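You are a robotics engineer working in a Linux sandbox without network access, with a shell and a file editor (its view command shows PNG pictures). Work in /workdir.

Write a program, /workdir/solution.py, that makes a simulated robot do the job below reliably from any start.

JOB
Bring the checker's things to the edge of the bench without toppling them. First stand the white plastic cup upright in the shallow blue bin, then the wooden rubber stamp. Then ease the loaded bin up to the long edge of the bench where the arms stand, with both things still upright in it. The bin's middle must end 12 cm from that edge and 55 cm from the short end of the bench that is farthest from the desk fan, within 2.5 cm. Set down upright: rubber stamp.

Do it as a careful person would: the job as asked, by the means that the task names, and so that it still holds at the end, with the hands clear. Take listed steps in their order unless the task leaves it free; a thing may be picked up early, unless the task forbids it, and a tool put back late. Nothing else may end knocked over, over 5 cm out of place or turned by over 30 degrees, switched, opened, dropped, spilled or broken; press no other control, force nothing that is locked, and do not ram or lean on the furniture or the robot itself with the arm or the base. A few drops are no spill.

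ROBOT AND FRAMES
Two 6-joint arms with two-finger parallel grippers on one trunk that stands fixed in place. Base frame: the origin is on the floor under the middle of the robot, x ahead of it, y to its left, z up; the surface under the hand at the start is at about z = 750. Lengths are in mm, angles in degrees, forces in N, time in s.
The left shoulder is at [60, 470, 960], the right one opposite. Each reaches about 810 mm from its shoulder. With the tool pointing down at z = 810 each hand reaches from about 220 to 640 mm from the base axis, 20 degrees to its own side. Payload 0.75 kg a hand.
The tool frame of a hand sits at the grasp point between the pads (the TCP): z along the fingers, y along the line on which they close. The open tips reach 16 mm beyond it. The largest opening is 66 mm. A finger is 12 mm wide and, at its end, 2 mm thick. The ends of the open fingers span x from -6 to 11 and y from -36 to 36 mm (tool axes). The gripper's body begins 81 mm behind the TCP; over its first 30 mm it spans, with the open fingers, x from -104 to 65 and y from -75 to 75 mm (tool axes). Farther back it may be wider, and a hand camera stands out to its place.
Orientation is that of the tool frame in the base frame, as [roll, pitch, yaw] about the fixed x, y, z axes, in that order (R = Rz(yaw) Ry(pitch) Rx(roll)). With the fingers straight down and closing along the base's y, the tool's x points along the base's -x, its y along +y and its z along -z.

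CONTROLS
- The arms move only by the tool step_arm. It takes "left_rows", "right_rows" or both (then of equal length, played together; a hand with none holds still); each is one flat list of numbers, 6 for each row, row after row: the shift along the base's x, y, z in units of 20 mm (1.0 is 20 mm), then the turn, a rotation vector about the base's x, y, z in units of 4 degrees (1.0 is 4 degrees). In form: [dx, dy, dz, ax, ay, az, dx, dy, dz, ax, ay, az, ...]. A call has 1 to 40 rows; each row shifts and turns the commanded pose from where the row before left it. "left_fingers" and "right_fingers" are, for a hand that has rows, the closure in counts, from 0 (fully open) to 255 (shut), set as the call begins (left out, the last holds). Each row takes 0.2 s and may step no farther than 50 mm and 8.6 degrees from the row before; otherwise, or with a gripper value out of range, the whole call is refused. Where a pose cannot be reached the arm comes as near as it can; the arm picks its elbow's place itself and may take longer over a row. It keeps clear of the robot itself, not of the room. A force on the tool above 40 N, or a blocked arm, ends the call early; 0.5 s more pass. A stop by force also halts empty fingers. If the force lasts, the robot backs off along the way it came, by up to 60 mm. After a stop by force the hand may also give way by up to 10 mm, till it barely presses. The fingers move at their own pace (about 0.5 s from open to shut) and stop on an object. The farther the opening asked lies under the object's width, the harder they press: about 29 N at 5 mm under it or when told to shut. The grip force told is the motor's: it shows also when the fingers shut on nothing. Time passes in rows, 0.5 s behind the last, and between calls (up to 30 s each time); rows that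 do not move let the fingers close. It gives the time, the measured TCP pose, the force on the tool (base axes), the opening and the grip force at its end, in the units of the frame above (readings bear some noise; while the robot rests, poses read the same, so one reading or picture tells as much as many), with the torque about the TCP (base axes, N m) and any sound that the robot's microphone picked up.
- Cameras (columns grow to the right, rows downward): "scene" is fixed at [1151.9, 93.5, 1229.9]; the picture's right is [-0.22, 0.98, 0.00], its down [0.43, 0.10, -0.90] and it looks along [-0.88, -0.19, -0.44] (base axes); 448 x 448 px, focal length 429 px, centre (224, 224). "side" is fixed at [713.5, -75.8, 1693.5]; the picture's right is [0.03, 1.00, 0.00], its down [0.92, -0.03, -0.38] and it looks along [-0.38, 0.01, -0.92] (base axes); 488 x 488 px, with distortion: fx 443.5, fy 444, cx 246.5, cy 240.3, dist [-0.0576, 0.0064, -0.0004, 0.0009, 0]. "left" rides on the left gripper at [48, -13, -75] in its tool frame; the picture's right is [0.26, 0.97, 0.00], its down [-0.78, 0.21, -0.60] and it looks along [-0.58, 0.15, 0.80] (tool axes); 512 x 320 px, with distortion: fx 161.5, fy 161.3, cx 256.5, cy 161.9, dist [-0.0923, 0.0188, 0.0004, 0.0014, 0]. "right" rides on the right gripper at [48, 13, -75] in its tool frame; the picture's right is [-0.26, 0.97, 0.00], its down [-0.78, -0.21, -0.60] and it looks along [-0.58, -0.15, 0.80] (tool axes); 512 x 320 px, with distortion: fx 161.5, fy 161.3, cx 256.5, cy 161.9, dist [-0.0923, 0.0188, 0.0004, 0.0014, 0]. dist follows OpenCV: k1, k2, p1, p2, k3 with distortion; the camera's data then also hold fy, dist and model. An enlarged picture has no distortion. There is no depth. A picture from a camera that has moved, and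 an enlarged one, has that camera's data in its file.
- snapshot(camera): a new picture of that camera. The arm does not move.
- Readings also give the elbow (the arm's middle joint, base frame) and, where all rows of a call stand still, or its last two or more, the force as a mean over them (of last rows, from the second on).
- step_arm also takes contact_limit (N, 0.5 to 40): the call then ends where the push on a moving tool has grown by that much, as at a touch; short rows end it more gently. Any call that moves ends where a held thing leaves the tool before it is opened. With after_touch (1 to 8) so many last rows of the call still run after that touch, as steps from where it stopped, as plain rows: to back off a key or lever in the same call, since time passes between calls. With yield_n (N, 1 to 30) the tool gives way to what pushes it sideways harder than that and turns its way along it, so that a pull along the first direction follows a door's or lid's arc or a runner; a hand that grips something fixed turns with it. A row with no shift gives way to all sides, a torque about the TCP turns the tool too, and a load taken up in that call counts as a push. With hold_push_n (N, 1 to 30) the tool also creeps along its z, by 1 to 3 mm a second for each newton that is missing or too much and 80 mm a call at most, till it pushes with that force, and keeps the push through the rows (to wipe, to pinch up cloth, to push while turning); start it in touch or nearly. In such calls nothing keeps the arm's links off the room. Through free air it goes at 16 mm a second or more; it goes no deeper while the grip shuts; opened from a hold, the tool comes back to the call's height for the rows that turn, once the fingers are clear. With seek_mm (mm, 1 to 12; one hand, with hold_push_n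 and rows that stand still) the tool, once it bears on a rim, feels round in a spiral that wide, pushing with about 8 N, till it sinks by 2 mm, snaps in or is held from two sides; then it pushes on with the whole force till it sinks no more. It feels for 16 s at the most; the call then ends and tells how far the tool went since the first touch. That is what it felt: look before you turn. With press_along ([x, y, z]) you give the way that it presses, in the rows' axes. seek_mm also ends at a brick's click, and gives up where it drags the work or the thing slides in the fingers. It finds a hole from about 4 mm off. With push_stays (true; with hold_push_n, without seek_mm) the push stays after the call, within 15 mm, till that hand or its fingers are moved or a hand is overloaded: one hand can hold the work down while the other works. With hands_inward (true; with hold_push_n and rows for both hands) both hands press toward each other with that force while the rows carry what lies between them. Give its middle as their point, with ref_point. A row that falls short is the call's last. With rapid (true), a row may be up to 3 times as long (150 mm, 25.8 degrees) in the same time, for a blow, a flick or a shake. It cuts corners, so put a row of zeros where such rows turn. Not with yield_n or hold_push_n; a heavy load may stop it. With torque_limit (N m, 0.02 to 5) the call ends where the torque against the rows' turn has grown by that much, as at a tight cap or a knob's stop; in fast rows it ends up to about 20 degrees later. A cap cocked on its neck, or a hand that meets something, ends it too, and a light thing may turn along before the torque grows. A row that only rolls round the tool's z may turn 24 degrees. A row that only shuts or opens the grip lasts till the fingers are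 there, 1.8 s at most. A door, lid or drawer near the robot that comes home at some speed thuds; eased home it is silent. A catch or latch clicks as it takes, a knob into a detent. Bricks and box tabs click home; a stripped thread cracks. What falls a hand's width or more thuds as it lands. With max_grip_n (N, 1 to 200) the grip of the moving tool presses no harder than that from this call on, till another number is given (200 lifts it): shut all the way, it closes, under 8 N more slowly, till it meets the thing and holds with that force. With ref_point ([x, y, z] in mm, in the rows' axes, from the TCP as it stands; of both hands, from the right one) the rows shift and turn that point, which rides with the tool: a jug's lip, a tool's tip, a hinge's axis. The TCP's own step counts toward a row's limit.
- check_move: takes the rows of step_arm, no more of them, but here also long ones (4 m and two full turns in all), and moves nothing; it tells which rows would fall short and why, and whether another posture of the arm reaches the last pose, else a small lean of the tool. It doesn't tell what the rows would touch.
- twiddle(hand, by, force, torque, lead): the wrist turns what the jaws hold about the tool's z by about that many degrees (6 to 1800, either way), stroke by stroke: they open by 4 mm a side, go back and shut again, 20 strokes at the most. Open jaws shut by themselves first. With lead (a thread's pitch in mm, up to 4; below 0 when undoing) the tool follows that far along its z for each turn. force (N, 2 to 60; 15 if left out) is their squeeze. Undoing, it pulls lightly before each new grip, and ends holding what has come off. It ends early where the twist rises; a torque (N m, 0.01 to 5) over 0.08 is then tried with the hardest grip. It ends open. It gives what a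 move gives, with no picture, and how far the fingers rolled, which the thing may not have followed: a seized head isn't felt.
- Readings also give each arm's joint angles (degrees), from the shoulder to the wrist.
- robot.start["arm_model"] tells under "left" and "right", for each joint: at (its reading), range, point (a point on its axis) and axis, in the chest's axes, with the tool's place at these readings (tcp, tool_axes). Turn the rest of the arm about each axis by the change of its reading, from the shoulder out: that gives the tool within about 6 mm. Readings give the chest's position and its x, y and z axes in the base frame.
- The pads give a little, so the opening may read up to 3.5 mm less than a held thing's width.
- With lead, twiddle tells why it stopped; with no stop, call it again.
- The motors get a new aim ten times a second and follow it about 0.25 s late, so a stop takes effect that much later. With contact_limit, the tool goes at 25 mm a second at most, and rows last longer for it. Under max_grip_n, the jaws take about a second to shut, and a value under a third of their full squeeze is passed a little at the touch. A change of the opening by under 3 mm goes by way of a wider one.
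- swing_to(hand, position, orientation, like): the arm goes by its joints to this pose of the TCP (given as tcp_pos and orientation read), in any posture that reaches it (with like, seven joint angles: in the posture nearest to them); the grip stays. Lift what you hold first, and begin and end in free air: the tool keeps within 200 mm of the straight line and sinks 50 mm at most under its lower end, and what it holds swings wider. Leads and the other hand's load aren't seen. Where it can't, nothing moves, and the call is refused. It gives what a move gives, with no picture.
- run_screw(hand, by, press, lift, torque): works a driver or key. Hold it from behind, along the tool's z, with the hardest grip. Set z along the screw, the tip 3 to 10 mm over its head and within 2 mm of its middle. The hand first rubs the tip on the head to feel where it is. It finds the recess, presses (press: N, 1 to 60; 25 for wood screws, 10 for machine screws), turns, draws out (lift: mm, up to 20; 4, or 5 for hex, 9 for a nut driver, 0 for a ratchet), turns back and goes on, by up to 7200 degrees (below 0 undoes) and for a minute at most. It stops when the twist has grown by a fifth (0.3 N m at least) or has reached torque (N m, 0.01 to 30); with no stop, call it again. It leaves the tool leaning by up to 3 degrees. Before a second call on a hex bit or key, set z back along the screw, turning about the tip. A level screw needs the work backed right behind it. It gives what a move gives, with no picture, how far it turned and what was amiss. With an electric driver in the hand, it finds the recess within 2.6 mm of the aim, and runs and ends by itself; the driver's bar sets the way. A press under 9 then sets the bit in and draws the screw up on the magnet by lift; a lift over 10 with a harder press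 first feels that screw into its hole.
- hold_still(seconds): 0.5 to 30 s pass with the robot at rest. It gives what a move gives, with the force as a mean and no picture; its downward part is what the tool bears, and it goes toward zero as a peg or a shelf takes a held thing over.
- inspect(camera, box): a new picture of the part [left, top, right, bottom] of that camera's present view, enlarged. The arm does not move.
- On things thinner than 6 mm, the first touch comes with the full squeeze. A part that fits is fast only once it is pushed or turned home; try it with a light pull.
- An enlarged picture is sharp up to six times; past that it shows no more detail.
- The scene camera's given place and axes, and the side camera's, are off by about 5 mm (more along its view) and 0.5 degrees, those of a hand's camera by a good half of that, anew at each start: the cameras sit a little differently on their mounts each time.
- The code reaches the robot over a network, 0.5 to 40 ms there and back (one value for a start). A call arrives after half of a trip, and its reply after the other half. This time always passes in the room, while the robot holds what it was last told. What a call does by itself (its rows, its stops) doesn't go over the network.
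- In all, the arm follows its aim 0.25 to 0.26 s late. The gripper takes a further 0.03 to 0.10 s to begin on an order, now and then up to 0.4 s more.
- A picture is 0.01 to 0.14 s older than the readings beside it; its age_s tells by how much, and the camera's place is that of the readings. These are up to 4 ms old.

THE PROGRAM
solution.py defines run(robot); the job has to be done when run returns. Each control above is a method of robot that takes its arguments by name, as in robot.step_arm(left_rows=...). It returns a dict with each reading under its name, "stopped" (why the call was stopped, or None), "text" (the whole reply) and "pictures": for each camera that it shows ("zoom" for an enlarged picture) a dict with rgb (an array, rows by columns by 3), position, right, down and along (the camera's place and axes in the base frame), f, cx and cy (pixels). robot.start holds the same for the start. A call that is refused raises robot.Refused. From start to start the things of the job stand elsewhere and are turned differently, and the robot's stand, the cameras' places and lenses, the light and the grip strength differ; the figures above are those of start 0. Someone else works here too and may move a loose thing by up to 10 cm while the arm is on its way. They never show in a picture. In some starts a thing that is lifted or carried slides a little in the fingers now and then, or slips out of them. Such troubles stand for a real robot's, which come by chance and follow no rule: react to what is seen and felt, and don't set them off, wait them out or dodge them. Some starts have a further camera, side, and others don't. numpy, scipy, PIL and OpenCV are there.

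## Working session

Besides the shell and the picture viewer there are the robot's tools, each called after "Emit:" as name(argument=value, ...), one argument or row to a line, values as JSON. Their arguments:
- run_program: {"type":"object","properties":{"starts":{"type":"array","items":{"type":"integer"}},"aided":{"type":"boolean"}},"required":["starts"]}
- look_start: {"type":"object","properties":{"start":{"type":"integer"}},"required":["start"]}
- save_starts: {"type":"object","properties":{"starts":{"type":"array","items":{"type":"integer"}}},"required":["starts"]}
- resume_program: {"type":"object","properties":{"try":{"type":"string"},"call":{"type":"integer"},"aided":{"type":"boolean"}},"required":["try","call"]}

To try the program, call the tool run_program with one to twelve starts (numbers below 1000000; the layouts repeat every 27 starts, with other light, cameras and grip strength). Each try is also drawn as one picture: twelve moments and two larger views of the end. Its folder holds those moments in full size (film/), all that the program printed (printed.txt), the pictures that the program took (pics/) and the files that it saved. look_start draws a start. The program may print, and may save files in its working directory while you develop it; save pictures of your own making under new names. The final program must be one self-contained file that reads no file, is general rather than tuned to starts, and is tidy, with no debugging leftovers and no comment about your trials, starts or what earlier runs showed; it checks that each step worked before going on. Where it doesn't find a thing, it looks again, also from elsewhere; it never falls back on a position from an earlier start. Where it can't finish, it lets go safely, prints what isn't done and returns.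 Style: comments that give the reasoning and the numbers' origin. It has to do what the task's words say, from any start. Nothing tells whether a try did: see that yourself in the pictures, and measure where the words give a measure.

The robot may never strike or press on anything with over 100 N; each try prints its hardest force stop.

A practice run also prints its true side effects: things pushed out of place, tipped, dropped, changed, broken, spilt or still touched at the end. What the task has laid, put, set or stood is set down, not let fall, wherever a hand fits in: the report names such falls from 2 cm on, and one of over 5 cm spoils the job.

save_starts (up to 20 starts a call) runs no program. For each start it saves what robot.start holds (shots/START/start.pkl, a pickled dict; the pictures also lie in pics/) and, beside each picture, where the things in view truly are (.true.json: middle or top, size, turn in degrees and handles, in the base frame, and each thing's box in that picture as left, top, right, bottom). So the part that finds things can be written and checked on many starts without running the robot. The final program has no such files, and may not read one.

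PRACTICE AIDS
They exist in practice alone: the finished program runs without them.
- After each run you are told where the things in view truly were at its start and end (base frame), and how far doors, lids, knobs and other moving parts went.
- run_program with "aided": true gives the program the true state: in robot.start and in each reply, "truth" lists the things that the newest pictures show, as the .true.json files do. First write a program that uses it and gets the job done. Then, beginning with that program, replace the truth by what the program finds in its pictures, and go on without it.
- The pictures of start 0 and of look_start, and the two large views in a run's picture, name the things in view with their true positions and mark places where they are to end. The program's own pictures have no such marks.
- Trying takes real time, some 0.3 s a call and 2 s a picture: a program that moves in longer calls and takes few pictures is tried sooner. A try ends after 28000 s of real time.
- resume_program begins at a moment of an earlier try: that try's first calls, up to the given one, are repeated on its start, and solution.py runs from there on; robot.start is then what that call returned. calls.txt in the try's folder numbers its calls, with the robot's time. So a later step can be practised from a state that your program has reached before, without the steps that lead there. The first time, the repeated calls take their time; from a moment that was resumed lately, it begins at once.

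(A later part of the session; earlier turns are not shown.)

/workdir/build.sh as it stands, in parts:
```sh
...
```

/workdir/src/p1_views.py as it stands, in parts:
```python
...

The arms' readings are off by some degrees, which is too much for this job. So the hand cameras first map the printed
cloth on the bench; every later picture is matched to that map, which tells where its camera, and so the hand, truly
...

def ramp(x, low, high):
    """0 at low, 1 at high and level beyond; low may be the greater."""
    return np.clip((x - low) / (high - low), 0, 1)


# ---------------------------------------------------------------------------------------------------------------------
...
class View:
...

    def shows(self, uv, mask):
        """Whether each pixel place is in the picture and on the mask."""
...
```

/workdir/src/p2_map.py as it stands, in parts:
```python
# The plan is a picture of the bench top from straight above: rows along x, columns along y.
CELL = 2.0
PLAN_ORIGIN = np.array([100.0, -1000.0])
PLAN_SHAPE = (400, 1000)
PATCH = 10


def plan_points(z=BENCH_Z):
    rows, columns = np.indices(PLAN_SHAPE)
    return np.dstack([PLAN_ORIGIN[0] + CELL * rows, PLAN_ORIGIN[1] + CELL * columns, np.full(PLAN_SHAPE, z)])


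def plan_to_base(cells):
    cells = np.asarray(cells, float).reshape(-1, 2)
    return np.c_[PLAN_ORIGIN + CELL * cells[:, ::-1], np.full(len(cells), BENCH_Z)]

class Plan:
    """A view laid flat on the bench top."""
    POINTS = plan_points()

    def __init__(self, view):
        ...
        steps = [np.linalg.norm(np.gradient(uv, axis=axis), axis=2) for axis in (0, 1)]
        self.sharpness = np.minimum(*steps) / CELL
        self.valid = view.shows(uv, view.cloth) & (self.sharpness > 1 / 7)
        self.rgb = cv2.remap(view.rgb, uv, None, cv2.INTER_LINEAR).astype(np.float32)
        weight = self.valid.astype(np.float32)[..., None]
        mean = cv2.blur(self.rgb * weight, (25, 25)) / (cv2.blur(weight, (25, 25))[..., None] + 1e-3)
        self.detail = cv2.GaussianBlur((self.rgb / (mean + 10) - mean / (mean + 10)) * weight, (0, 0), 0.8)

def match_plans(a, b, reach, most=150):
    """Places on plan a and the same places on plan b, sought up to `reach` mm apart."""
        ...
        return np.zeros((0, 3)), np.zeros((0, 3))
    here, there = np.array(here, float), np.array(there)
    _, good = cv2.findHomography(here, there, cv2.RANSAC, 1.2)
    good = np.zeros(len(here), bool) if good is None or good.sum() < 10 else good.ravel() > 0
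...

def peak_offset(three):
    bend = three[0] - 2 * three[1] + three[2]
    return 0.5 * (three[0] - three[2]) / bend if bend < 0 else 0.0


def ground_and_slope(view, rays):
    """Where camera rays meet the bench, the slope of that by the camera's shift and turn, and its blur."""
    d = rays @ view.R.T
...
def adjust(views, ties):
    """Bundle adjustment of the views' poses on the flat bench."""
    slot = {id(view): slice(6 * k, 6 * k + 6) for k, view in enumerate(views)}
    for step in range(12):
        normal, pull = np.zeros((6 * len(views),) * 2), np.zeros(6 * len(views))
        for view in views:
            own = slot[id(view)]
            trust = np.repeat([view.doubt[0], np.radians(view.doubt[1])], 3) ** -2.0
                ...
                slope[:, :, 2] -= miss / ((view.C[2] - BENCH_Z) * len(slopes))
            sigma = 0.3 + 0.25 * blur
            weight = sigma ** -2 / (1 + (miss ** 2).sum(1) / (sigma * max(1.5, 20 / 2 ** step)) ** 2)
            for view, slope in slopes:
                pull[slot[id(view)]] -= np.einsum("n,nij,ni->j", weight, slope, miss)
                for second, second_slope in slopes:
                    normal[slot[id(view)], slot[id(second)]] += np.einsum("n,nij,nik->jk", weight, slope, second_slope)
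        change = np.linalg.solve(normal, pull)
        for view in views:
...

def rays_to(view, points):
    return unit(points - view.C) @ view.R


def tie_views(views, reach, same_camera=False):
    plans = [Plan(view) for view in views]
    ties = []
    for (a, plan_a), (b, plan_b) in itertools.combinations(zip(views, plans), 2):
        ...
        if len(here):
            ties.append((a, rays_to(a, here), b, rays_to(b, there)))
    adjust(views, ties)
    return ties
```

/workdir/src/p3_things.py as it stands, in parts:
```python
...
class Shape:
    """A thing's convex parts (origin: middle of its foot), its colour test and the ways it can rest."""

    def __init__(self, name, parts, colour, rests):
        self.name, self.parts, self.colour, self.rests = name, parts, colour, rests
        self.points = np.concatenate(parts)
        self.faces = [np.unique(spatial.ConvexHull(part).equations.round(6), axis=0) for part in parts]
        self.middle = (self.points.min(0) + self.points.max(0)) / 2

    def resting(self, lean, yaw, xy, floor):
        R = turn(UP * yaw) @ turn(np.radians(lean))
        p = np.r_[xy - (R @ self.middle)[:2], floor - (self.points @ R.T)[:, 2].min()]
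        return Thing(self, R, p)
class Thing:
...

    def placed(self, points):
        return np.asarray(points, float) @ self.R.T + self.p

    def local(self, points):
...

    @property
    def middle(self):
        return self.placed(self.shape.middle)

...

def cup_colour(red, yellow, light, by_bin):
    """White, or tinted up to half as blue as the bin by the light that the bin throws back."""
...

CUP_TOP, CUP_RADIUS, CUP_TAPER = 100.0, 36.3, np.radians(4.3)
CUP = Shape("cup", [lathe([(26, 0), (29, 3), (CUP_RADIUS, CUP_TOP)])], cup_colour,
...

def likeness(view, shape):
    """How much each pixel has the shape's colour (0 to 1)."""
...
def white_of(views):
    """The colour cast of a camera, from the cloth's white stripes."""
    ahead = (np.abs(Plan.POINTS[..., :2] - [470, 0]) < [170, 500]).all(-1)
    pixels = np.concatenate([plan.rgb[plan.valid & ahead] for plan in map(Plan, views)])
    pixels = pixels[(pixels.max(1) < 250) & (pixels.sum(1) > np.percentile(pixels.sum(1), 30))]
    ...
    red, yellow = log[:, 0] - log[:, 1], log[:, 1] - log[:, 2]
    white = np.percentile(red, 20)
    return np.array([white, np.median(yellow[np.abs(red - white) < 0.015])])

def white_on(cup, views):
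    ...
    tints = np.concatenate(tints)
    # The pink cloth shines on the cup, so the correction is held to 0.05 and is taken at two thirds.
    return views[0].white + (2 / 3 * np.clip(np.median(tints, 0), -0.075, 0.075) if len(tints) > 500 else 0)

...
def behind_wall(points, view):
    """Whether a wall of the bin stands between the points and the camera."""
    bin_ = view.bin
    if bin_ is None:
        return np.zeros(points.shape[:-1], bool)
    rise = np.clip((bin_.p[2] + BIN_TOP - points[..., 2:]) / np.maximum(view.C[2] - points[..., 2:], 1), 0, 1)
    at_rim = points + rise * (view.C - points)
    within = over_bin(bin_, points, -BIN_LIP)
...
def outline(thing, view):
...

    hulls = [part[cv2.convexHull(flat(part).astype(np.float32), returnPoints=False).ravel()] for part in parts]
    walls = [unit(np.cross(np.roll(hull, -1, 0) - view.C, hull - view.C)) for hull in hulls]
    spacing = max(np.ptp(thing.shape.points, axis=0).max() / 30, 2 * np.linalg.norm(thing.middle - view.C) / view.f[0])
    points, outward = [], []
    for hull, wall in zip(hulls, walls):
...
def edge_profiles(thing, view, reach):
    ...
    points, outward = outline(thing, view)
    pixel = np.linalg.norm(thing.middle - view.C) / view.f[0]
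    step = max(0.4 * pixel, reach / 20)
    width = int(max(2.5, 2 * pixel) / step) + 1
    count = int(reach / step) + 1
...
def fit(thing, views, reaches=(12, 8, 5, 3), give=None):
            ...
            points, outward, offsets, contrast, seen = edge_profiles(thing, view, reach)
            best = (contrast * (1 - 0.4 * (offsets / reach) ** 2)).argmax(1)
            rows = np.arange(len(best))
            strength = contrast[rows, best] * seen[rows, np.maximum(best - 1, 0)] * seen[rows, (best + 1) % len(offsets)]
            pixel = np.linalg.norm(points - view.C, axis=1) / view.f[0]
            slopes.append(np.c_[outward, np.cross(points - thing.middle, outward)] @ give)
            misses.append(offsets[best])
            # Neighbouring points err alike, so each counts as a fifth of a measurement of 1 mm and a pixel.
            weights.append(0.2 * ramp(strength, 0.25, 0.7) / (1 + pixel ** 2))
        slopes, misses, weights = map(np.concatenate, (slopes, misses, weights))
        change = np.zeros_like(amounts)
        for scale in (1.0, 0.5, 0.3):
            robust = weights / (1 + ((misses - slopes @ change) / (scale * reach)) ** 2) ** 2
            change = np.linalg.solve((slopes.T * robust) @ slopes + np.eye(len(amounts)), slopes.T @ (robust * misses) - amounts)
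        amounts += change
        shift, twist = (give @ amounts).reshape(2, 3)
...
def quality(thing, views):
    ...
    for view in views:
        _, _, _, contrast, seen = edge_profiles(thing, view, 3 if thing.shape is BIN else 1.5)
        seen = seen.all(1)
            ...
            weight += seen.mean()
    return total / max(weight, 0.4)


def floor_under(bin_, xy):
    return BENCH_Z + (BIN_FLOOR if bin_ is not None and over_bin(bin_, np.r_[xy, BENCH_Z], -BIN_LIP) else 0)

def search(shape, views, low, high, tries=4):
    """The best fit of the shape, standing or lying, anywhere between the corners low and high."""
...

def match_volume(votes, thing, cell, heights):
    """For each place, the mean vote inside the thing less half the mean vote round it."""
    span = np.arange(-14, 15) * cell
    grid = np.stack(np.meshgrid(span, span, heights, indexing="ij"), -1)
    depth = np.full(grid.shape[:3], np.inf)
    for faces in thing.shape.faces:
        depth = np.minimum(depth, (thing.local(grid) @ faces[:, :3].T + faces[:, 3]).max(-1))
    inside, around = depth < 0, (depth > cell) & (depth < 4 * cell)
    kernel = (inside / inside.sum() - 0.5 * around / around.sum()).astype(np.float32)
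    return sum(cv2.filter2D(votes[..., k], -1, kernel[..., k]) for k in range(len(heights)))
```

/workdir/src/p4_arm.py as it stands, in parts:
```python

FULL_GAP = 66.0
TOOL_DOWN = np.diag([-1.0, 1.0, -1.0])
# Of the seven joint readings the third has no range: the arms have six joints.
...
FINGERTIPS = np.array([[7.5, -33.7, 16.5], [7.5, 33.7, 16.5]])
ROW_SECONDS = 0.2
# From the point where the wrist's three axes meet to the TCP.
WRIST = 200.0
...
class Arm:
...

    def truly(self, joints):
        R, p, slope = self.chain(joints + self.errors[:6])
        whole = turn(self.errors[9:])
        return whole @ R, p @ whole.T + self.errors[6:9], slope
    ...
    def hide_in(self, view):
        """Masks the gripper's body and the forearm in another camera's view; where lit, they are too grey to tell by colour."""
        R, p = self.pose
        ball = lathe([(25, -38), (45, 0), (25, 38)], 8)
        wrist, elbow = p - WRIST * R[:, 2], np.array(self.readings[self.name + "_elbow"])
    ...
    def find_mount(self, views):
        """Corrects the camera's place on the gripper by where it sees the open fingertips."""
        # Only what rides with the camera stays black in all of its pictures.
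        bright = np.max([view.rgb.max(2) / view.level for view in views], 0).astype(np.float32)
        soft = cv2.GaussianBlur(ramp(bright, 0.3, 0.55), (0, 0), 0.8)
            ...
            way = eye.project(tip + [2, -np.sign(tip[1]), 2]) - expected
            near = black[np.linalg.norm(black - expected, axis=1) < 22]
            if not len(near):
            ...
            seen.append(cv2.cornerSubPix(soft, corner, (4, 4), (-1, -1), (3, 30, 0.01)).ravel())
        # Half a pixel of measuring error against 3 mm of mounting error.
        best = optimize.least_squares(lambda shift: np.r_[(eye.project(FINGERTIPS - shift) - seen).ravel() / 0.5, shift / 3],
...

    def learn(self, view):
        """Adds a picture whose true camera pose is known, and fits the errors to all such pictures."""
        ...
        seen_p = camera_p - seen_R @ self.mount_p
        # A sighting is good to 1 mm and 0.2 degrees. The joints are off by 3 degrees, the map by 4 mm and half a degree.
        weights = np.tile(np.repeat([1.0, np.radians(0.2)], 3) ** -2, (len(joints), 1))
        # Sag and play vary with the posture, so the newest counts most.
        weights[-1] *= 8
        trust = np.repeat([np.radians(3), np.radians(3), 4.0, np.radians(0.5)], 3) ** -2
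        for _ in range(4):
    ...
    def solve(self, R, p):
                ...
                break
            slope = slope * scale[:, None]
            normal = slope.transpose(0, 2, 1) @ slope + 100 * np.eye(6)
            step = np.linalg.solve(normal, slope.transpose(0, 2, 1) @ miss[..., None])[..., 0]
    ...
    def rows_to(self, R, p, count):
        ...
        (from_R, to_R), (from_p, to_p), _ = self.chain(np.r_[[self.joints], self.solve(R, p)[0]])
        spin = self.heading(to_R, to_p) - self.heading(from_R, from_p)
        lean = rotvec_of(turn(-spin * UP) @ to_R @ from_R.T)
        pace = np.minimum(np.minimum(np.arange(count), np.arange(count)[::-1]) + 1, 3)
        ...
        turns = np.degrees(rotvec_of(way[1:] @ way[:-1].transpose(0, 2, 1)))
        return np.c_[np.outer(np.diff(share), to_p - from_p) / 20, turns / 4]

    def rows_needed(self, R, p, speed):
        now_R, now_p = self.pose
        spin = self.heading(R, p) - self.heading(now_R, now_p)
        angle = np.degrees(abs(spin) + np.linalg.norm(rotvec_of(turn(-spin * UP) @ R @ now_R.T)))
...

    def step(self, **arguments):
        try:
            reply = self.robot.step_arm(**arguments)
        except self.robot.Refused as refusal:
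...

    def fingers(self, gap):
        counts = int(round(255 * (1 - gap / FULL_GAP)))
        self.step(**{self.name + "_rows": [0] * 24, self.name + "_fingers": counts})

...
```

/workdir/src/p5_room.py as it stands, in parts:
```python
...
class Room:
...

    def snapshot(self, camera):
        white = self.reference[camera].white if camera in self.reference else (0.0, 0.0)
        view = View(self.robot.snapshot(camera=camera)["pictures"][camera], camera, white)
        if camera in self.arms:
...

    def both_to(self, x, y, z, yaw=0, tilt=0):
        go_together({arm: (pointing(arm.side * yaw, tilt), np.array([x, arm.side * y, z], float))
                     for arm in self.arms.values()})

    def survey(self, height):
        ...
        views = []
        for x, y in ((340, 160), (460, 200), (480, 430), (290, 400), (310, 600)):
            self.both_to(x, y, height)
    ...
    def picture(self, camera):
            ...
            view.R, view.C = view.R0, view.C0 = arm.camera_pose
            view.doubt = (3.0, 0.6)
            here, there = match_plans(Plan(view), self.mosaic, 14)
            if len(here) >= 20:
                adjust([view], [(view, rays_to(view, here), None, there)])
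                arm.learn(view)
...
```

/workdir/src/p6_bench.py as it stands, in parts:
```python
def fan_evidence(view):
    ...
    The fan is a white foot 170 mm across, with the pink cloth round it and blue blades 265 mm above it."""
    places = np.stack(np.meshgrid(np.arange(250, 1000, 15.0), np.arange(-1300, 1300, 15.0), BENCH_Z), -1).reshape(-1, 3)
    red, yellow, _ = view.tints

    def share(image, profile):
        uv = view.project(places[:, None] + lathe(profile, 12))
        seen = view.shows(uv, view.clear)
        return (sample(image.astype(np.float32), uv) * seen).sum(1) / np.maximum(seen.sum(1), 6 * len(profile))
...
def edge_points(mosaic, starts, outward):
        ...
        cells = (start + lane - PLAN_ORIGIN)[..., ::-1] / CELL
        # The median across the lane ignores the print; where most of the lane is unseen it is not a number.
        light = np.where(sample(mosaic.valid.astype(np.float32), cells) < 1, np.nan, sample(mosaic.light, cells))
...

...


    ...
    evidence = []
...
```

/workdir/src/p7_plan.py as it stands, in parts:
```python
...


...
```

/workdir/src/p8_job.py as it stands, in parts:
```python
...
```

```bash
cd /workdir && cat > ed.py <<'E'
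def sub(s,old,new):
    assert s.count(old)==1,(s.count(old),old)
    return s.replace(old,new)
def head(t): return '\n\n# '+'-'*117+'\n# '+t+'\n# '+'-'*117+'\n\n'
E
python3 - <<'E'
from ed import *
# ---------------- p2
p='src/p2_map.py'; s=open(p).read().lstrip('\n')
s=head("The map of the bench: the cloth's print tells where a camera truly is")+s
s=sub(s,'''CELL = 2.0
''','''# Its cell is about what a pixel of a hand's camera covers from 300 mm; it spans all that the arms could reach.
CELL = 2.0
''')
s=sub(s,'''PATCH = 10
''','''# Half the side of a patch that is matched, in cells: enough to hold a stripe's edge and some print.
PATCH = 10
''')
s=sub(s,'''def plan_points(z=BENCH_Z):
    rows, columns = np.indices(PLAN_SHAPE)
    return np.dstack([PLAN_ORIGIN[0] + CELL * rows, PLAN_ORIGIN[1] + CELL * columns, np.full(PLAN_SHAPE, z)])


def plan_to_base(cells):
''','''def plan_to_base(cells):
    """Points on the bench for places (column, row) on the plan."""
''')
s=sub(s,'''    POINTS = plan_points()
''','''    POINTS = plan_to_base(np.dstack(np.indices(PLAN_SHAPE)[::-1])).reshape(*PLAN_SHAPE, 3)
''')
s=sub(s,'''        self.sharpness = np.minimum(*steps) / CELL
''','''        # In pixels a mm; where a pixel covers over 7 mm, the print is lost.
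        self.sharpness = np.minimum(*steps) / CELL
''')
s=sub(s,'''        weight = self.valid.astype(np.float32)[..., None]
''','''        # Detail is brightness relative to the 50 mm around, so that light, shade and colour cast drop out.
        weight = self.valid.astype(np.float32)[..., None]
''')
old=s[s.index('def peak_offset'):s.index('def ground_and_slope')]
s=s.replace(old,'')
s=sub(s,'def match_plans(','''def peak_offset(three):
    """Where the parabola through three scores peaks, from the middle one."""
    bend = three[0] - 2 * three[1] + three[2]
    return 0.5 * (three[0] - three[2]) / bend if bend < 0 else 0.0


def match_plans(''')
s=sub(s,'''    here, there = np.array(here, float), np.array(there)
''','''    # Only matches on the flat cloth obey one homography; ten that do are no chance.
    here, there = np.array(here, float), np.array(there)
''')
s=sub(s,'''    """Bundle adjustment of the views' poses on the flat bench."""
''','''    """Bundle adjustment of the views' poses on the flat bench.

    A tie is a view and its rays, then a second view and its rays to the same places, or None and those places."""
''')
s=sub(s,'''            sigma = 0.3 + 0.25 * blur
''','''            # A match is good to 0.3 mm and a quarter of a pixel. Step by step, false ones are given less say.
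            sigma = 0.3 + 0.25 * blur
''')
s=sub(s,'''                pull[slot[id(view)]] -= np.einsum("n,nij,ni->j", weight, slope, miss)
                for second, second_slope in slopes:
                    normal[slot[id(view)], slot[id(second)]] += np.einsum("n,nij,nik->jk", weight, slope, second_slope)
''','''                pull[slot[view]] -= np.einsum("n,nij,ni->j", weight, slope, miss)
                for second, second_slope in slopes:
                    normal[slot[view], slot[second]] += np.einsum("n,nij,nik->jk", weight, slope, second_slope)
''')
s=s.replace('slot = {id(view):','slot = {view:').replace('slot[id(view)]','slot[view]')
s=sub(s,'''def rays_to(view, points):
    return unit(points - view.C) @ view.R


def tie_views(views, reach, same_camera=False):
''','''def tie_views(views, reach, same_camera=False):
    """Corrects the views' poses so that all show the print at the same places."""
''')
s=sub(s,'(a, rays_to(a, here), b, rays_to(b, there))','(a, a.rays_to(here), b, b.rays_to(there))')
s=sub(s,'    return ties\n','')
open(p,'w').write(s)

# ---------------- p3
p='src/p3_things.py'; s=open(p).read().lstrip('\n')
s=head("The things: their shapes and colours, and how they are found in pictures")+s
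s=sub(s,'''def ramp(x, low, high):
    return np.clip((x - low) / (high - low), 0, 1)


''','')
s=sub(s,'''    """A thing's convex parts (origin: middle of its foot), its colour test and the ways it can rest."""
''','''    """A thing's convex parts (origin: middle of its foot), its colour test and the ways it can rest.

    A rest is a lean (rotation vector, degrees) and the turns about the vertical at which it is sought."""
''')
s=sub(s,'''    def resting(self, lean, yaw, xy, floor):
''','''    def resting(self, lean, yaw, xy, floor):
        """The thing on a floor of that height, with its middle over xy."""
''')
s=sub(s,'''    def placed(self, points):
''','''    def placed(self, points):
        """From the thing's own frame to the one that it stands in; local is the reverse."""
''')
s=sub(s,'''def cup_colour(red,''','''# The colour tests give 0 to 1. Each ramp spans the gap between the thing's own values and those of its surroundings.

def cup_colour(red,''')
old=s[s.index('CUP_TOP, CUP_RADIUS, CUP_TAPER ='):s.index('def likeness(')]
s=s.replace(old,'''def yaws(span, count):
    return np.radians(np.linspace(0, span, count, endpoint=False))


# The cup is a cone that stands, or lies on its side.
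CUP_TOP, CUP_RADIUS, CUP_TAPER = 100.0, 36.3, np.radians(4.3)
CUP = Shape("cup", [lathe([(26, 0), (29, 3), (CUP_RADIUS, CUP_TOP)])], cup_colour,
            [((0, 0, 0), yaws(360, 1)), ((85.7, 0, 0), yaws(360, 12))])
# The stamp is a block, a neck and a knob. Fallen, it lies on the knob and on a long or a short side of the block.
KNOB_HEIGHT = 62.0
STAMP = Shape("stamp", [slab([(54, 24, 2, 0), (58, 27, 2, 4), (58, 27, 2, 13.5), (55, 24, 2, 15)]),
                        lathe([(8, 15), (6.5, 32)], 16),
                        lathe([(6.5, 32), (10, 44), (13.8, 54), (15.2, KNOB_HEIGHT), (12.5, 69), (6, 75)], 24)],
              stamp_colour, [((0, 0, 0), yaws(180, 6)), ((88, 0, 0), yaws(360, 16)), ((0, 105, 0), yaws(360, 16))])
# The bin is a broad rim on a tub. BIN_LIP is from the rim's outside to the tub's inside.
BIN_SIZE, BIN_TOP, BIN_LIP, BIN_FLOOR = np.array([210.0, 303.0]), 78.0, 14.0, 4.0
BIN = Shape("bin", [slab([(*BIN_SIZE, 18, 63), (*BIN_SIZE, 18, 76), (*BIN_SIZE - 4, 16, BIN_TOP)]),
                    slab([(182, 275, 14, 0), (192, 285, 14, 63)])], bin_colour, [((0, 0, 0), yaws(180, 12))])


''')
s=sub(s,'''    ahead = (np.abs(Plan.POINTS[..., :2] - [470, 0]) < [170, 500]).all(-1)
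''','''    # Only the bench's front counts, and there neither overexposed pixels nor the darkest third, which is print.
    ahead = (np.abs(Plan.POINTS[..., :2] - [470, 0]) < [170, 500]).all(-1)
''')
s=sub(s,'''    white = np.percentile(red, 20)
''','''    # The white stripes are the less red two fifths of the cloth; this is their middle.
    white = np.percentile(red, 20)
''')
s=sub(s,'''    # The pink cloth shines on the cup, so the correction is held to 0.05 and is taken at two thirds.
''','''    # The pink cloth shines on the cup, so the correction is taken at two thirds, and 0.05 at the most.
''')
s=sub(s,'''    bin_ = view.bin
    if bin_ is None:
        return np.zeros(points.shape[:-1], bool)
''','''    bin_ = view.bin
    if bin_ is None:
        return np.zeros(points.shape[:-1], bool)
    # What counts is where the line of sight passes the rim's height.
''')
s=sub(s,'''    hulls = [part[cv2.convexHull''','''    # Each edge of a part's outline spans a wall with the camera. A point within all walls of another part is covered.
    hulls = [part[cv2.convexHull''')
s=sub(s,'''    spacing = max(np.ptp(thing.shape.points, axis=0).max() / 30, 2 * np.linalg.norm(thing.middle - view.C) / view.f[0])
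''','''    # Thirty points along the thing's length are enough, and closer than two pixels they would tell nothing new.
    spacing = max(thing.shape.length / 30, 2 * view.pixel_at(thing.middle))
''')
s=sub(s,'''        self.middle = (self.points.min(0) + self.points.max(0)) / 2
''','''        self.middle = (self.points.min(0) + self.points.max(0)) / 2
        self.length = np.ptp(self.points, axis=0).max()
''')
s=sub(s,'''    pixel = np.linalg.norm(thing.middle - view.C) / view.f[0]
    step = max(0.4 * pixel, reach / 20)
''','''    pixel = view.pixel_at(thing.middle)
    step = max(0.4 * pixel, reach / 20)
    # An edge is the difference of two bands, each 2.5 mm or two pixels wide so as to span the camera's blur.
''')
s=sub(s,'''            best = (contrast * (1 - 0.4 * (offsets / reach) ** 2)).argmax(1)
            rows = np.arange(len(best))
            strength = contrast[rows, best] * seen[rows, np.maximum(best - 1, 0)] * seen[rows, (best + 1) % len(offsets)]
            pixel = np.linalg.norm(points - view.C, axis=1) / view.f[0]
''','''            # Nearer edges are preferred, and one that borders on something unseen may not be the real one.
            best = (contrast * (1 - 0.4 * (offsets / reach) ** 2)).argmax(1)
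            rows = np.arange(len(best))
            whole = seen[rows, np.maximum(best - 1, 0)] & seen[rows, (best + 1) % len(offsets)]
''')
s=sub(s,'''ramp(strength, 0.25, 0.7) / (1 + pixel ** 2))''','''ramp(contrast[rows, best] * whole, 0.25, 0.7) / (1 + view.pixel_at(points) ** 2))''')
s=sub(s,'''        for scale in (1.0, 0.5, 0.3):
''','''        # Least squares, three times over, with ever less say for edges that disagree with the rest.
        for scale in (1.0, 0.5, 0.3):
''')
s=sub(s,'''            change = np.linalg.solve((slopes.T * robust) @ slopes + np.eye(len(amounts)), slopes.T @ (robust * misses) - amounts)
''','''            normal = (slopes.T * robust) @ slopes + np.eye(len(amounts))
            change = np.linalg.solve(normal, slopes.T @ (robust * misses) - amounts)
''')
s=sub(s,'''        _, _, _, contrast, seen = edge_profiles(thing, view, 3 if''','''        # The bin is allowed more play, for its ribs and since the cameras' errors grow over its length.
        _, _, _, contrast, seen = edge_profiles(thing, view, 3 if''')
s=sub(s,'''    return total / max(weight, 0.4)
''','''    # Less than 0.4 of one outline, over all views together, is too little to count in full.
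    return total / max(weight, 0.4)
''')
old=s[s.index('def search(shape'):]
s=s.replace(old,'''def match_volume(votes, thing, cell, heights):
    """For each place, the mean vote inside the thing less half the mean vote round it."""
    span = np.arange(-SEARCH_PAD, SEARCH_PAD + 1) * cell
    grid = np.stack(np.meshgrid(span, span, heights, indexing="ij"), -1)
    depth = thing.depth(grid)
    inside, around = depth < 0, (depth > cell) & (depth < 4 * cell)
    kernel = (inside / inside.sum() - 0.5 * around / around.sum()).astype(np.float32)
    return sum(cv2.filter2D(votes[..., k], -1, kernel[..., k]) for k in range(len(heights)))


def search(shape, views, low, high):
    """Fits of the shape, standing or lying, at the likeliest places between the corners low and high."""
    cell = shape.length / 20
    xs, ys = (np.arange(a - SEARCH_PAD * cell, b + SEARCH_PAD * cell, cell) for a, b in zip(low, high))
    heights = np.arange(8, CUP_TOP, 16)
    # Each view votes on whether each cell of the space over the bench has the shape's colour.
    grid = np.stack(np.meshgrid(xs, ys, BENCH_Z + heights, indexing="ij"), -1)
    votes, voters = np.zeros(grid.shape[:3], np.float32), np.zeros(grid.shape[:3], np.float32)
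    for view in views:
        uv = view.project(grid)
        seen = view.shows(uv, view.clear) & ~behind_wall(grid, view)
        votes += seen * sample(likeness(view, shape), uv)
        voters += seen
    # A cell that no view shows gets a quarter, which speaks neither for nor against it.
    votes = (votes + 0.05) / (voters + 0.2)
    found = []
    for lean, angles in shape.rests:
        scores = [match_volume(votes, shape.resting(lean, yaw, np.zeros(2), 0), cell, heights) for yaw in angles]
        scores = np.array(scores)[:, SEARCH_PAD:-SEARCH_PAD, SEARCH_PAD:-SEARCH_PAD]
        # The four best peaks are tried, as far as they score more than unseen space does.
        for _ in range(4):
            k, i, j = np.unravel_index(scores.argmax(), scores.shape)
            if scores[k, i, j] < 0.12:
                break
            xy = np.array([xs[SEARCH_PAD + i], ys[SEARCH_PAD + j]])
            guess = shape.resting(lean, angles[k], xy, floor_under(views[0].bin, xy))
            found.append(fit(guess, views, reaches=(4 * cell, 3 * cell, 2 * cell, 5, 3)))
            scores[:, max(i - 6, 0):i + 7, max(j - 6, 0):j + 7] = 0
    return found
''')
s=sub(s,'''def floor_under(''','''# The search's cell is a twentieth of a thing's length; this many cells hold half of the thing and four round it.
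SEARCH_PAD = 14


def floor_under(''')
s=sub(s,'''    @property
    def middle(self):
''','''    def depth(self, points):
        """Roughly how far each point is outside the thing, taken as solid; below 0 it is inside."""
        local = self.local(points)
        return np.min([(local @ faces[:, :3].T + faces[:, 3]).max(-1) for faces in self.shape.faces], 0)

    @property
    def middle(self):
''')
s=s.replace('thing.depth(grid)','thing.outside_by(grid)').replace('def depth(self','def outside_by(self').replace('    depth = thing.outside_by(grid)\n    inside, around = depth < 0, (depth > cell) & (depth < 4 * cell)','    away = thing.outside_by(grid)\n    inside, around = away < 0, (away > cell) & (away < 4 * cell)')
open(p,'w').write(s)

p='src/p1_views.py'; s=open(p).read()
s=sub(s,'''    def shows(self, uv, mask):''','''    def pixel_at(self, points):
        """How many mm a pixel covers at each point."""
        return np.linalg.norm(points - self.C, axis=-1) / self.f[0]

    def shows(self, uv, mask):''')
open(p,'w').write(s)
p='src/p7_plan.py'; s=open(p).read()
s=sub(s,'''    return np.min([(local @ faces[:, :3].T + faces[:, 3]).max(1) for faces in thing.shape.faces], 0)
''','''    return thing.outside_by(points)
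''')
open(p,'w').write(s)

# ---------------- p4
p='src/p4_arm.py'; s=open(p).read().lstrip('\n')
s=head("The arms")+s
s=sub(s,'''FULL_GAP = 66.0
''','''# From the robot's data: the largest opening, the time of a row, and the tool's axes when it points down.
FULL_GAP, ROW_SECONDS = 66.0, 0.2
''')
s=sub(s,'ROW_SECONDS = 0.2\n# From the point','# From the point')
s=sub(s,"# From the point where the wrist's three axes meet to the TCP.","# From the point where the wrist's three axes meet to the TCP, by the arm's model.")
s=sub(s,'''    def truly(self, joints):
''','''    def truly(self, joints):
        """The same with the errors that the camera has taught."""
''')
s=sub(s,'''        """Masks the gripper's body and the forearm in another camera's view; where lit, they are too grey to tell by colour."""
        R, p = self.pose
''','''        """Masks the gripper's body and the forearm in another camera's view: lit, they are too grey to tell."""
        R, p = self.pose
        # The body's size is from the robot's data; the links are some 90 mm thick.
''')
s=sub(s,'''        # Only what rides with the camera stays black in all of its pictures.
''','''        # Only what rides with the camera stays black, under 0.4 of the cloth's light, in all of its pictures.
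''')
s=sub(s,'''            near = black[np.linalg''','''            # The tip is the black pixel farthest that way, within the 22 pixels that the mount could be off by.
            near = black[np.linalg''')
old=s[s.index("        # Half a pixel of measuring error"):s.index("    def learn(self, view):")]
s=s.replace(old,'''
        def misses(shift):
            """Half a pixel of measuring error weighs as much as 3 mm of mounting error."""
            return np.r_[(eye.project(FINGERTIPS - shift) - seen).ravel() / 0.5, shift / 3]

        # A fit that is off by several times these errors has mistaken something else for a tip.
        best = optimize.least_squares(misses, np.zeros(3))
        if best.cost < 10:
            self.mount_p = self.mount_p + best.x

''')
s=sub(s,"        # A sighting is good to 1 mm and 0.2 degrees. The joints are off by 3 degrees, the map by 4 mm and half a degree.\n","        # A sighting is good to 1 mm and 0.2 degrees.\n")
s=sub(s,"        trust = np.repeat([np.radians(3), np.radians(3), 4.0","        # The joints are off by some 3 degrees, the map by 4 mm and half a degree.\n        trust = np.repeat([np.radians(3), np.radians(3), 4.0")
s=sub(s,'''            slope = slope * scale[:, None]
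''','''            # Damped Newton steps of 0.4 radians at most stay in the same posture of the arm.
            slope = slope * scale[:, None]
''')
s=sub(s,'''        spin = self.heading(to_R, to_p) - self.heading(from_R, from_p)
''','''        # The turn is split in two, so that the spin about the vertical goes the way round that the wrist allows.
        spin = self.heading(to_R, to_p) - self.heading(from_R, from_p)
''')
s=sub(s,'''        return np.c_[np.outer(np.diff(share)''','''        # Rows count in units of 20 mm and 4 degrees.
        return np.c_[np.outer(np.diff(share)''')
s=sub(s,'''    def rows_needed(self, R, p, speed):
''','''    def rows_needed(self, R, p, speed):
        """How many rows a move takes at this speed (mm/s); a call has room for 38 and the two still ones."""
''')
s=sub(s,'''    def step(self, **arguments):
''','''    def step(self, **arguments):
        """One call of step_arm. Gives why it was stopped, if it was."""
''')
s=sub(s,'''    def fingers(self, gap):
''','''    def fingers(self, gap):
        """Opens or shuts to that gap. Four still rows give the fingers their 0.5 s and the delay before it."""
''')
open(p,'w').write(s)

# ---------------- p5
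p='src/p5_room.py'; s=open(p).read().lstrip('\n')
s=head("The cameras, tied to the map")+s
s=sub(s,'rays_to(view, here)','view.rays_to(here)')
s=sub(s,'''    def snapshot(self, camera):
''','''    def snapshot(self, camera):
        """A new picture with its camera's pose as read."""
''')
s=sub(s,'''    def both_to(self, x, y, z, yaw=0, tilt=0):
''','''    def both_to(self, x, y, z, yaw=0, tilt=0):
        """The left hand to this pose and the right one to its mirror image."""
''')
s=sub(s,'''        for x, y in ((340, 160),''','''        # These places span each arm's reach, so that its errors show, and their pictures overlap by over half.
        for x, y in ((340, 160),''')
s=sub(s,'''            view.doubt = (3.0, 0.6)
''','''            # The taught arm is good to 3 mm and 0.6 degrees, which shifts the print by 14 mm at the very most.
            view.doubt = (3.0, 0.6)
''')
s=sub(s,'''            if len(here) >= 20:
''','''            # With little cloth in view, as down in the bin, the taught arm alone is the better guide.
            if len(here) >= 20:
''')
open(p,'w').write(s)

# ---------------- p6
p='src/p6_bench.py'; s=open(p).read().lstrip('\n')
old='''GOAL_FROM_EDGE, GOAL_FROM_END = 120.0, 550.0
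# The robot's own table: its front edge and its top.
TABLE_X, TABLE_Z = 165.0, 838.0


'''
s=sub(s,old,'')
s=head("The bin's goal: the fan and the bench's edges")+'# The measures that the job gives.\n'+old+s
s=sub(s,'''    places = np.stack(np.meshgrid(np.arange(250, 1000, 15.0), np.arange(-1300, 1300, 15.0), BENCH_Z), -1).reshape(-1, 3)
''','''    places = np.array(list(itertools.product(range(250, 1000, 15), range(-1300, 1300, 15), [BENCH_Z])))
''')
s=sub(s,'''    def share(image, profile):
''','''    def share(image, profile):
        """The image's mean on these rings (radius, height) round each place; half of them must be in view."""
''')
s=sub(s,'''        # The median across the lane ignores the print; where most of the lane is unseen it is not a number.
''','''        # The median across the lane ignores the print; where most of the lane is unseen, it is not a number.
''')
s=sub(s,'''        # Pink and white are equally bright in their red. The floor is darker by 0.35 or more and,
        # unlike a dark thing on the bench, stays so for the next 160 mm.
''','''        # Pink and white are equally bright in their red. The floor is darker by 0.35 or more, 18 mm past the edge
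        # at the latest, and unlike a dark thing on the bench it stays so for the next 160 mm.
''')
s=sub(s,'''    for pose in ((340, 430, 1100, 58, 55), (330, 560, 1110, 52, 52), (380, 480, 1130, 40, 55), (300, 520, 1130, 70, 50)):
''','''    poses = (340, 430, 1100, 58, 55), (330, 560, 1110, 52, 52), (380, 480, 1130, 40, 55), (300, 520, 1130, 70, 50)
    for pose in poses:
''')
s=sub(s,'''        if len(evidence) > 1 and max''','''        # It takes two viewpoints, about half of a perfect match, and a clear lead over the other end.
        if len(evidence) > 1 and max''')
s=sub(s,'''    # The robot faces the bench, to within 3 degrees, and the bench is square-cornered.
    points = edge_points''','''    # The near edge is sought from the middle of the hands' reach, the end from 400 mm out to that side.
    points = edge_points''')
s=sub(s,'''    normals = [-np.array''','''    # The robot faces the bench, to within 3 degrees, and the bench is square-cornered.
    normals = [-np.array''')
open(p,'w').write(s)
E
sh build.sh; awk 'length>120{print FILENAME": "FNR": "length}' solution.py; python3 -c "import solution"; grep -n -i -E "\btrial|\btr(y|ies)\b|start" solution.py | grep -E '#|"""' ; wc solution.py; cat > t35.py <<'E'
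import importlib.util,glob,pickle,numpy as np,cv2,re
def mod(d):
    g={}; exec(''.join(open(f).read() for f in sorted(glob.glob(d+'/p[0-9]*.py'))),g); return g
def load(g,run,n):
    tag,D,T=pickle.load(open(f'runs/{run}/look{n:02d}.pkl','rb'));V=[]
    if isinstance(D,int): V=load(g,run,D)[0]; D=[]
    for d in D:
        v=g['View'].__new__(g['View']); v.__dict__.update(d); v.bin=None; c=d.get('clear')
        v.rgb=cv2.imdecode(v.rgb,1); c=np.unpackbits(c)[:v.rgb[...,0].size].reshape(v.rgb.shape[:2])>0
        v.balance(np.array(v.white)); v.clear=c; V.append(v)
    return V,[g['Thing'](g[a.upper()],R,p,q) for a,R,p,q in T]
np.set_printoptions(precision=3,suppress=True)
for d in('old/src_pre_tidy','src'):
    g=mod(d); V,T=load(g,'018_start19',3); out=[]
    for k in('BIN','CUP','STAMP'):
        b=max(g['search'](g[k],g['among']([t for t in T if t.shape is not g[k]],V),g['WORK_LOW'],g['WORK_HIGH']),key=lambda t:t.quality); out+=[b.p,round(b.quality,4)]
    goal=g['find_goal'](V,1); g['tie_views'](V[:10],8); print(*out,goal,V[0].C,g['fan_evidence'](V[1]).max())
E
python3 t35.py
```

```text
790:        # The search begins from the start posture, swung and rolled toward the pose.
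811:        """Rows that start and end softly and take the tool straight to a true pose."""
828:        # 6.5 degrees keeps a row under its limit of 8.6; the soft start and end add two rows.
1414:        # A thing that is just being moved shows at another place in each picture, so there are several tries.
1544:        # The first 25 mm try the grip while a fall would do no harm.
1700:        """Five rounds would do; the rest are for relays, moved things and second tries."""
 1746 11649 87421 solution.py
[ 552.073 -156.864  750.   ] 0.7205 [ 305.094 -275.856  750.   ] 0.8411 [434.759 210.365 750.   ] 0.7855 [360.5  76.5] [ 295.097  141.044 1144.313] 0.6265586217244467
[ 552.07  -157.197  750.   ] 0.721 [ 305.13  -275.823  750.   ] 0.8436 [434.75  210.359 750.   ] 0.7889 [360.5  76.5] [ 295.097  141.044 1144.313] 0.6265586217244467
```

```bash
cd /workdir && python3 - <<'E'
from ed import *
p='src/p8_job.py'; s=open(p).read()
s=sub(s,'''        job.work()
    finally:
        job.finish()
''','''        job.work()
    except Exception as fault:
        # Even an unforeseen fault must end with the hands clear and a report.
        print("Stopped by a fault:", repr(fault))
        job.unsure = True
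    job.finish()
''')
open(p,'w').write(s)
E
sh build.sh debug.py; python3 -c "import solution"; cat > score.py <<'E'
import glob,sys,re,numpy as np
print(glob.glob('runs/%s*'%sys.argv[1])[:1], __import__('os').listdir(glob.glob('runs/%s*'%sys.argv[1])[0])[-6:])
E
ls runs/018_start10 | grep -v look; cat runs/018_start10/printed.txt
```

```text
calls.txt
film
film.png
log.txt
pics
printed.txt
solution.py
Looking again: toppled on purpose
Done: cup and stamp stand in the bin at its place.
goal [362.9 176.2] bin [363.6 180.9]
```

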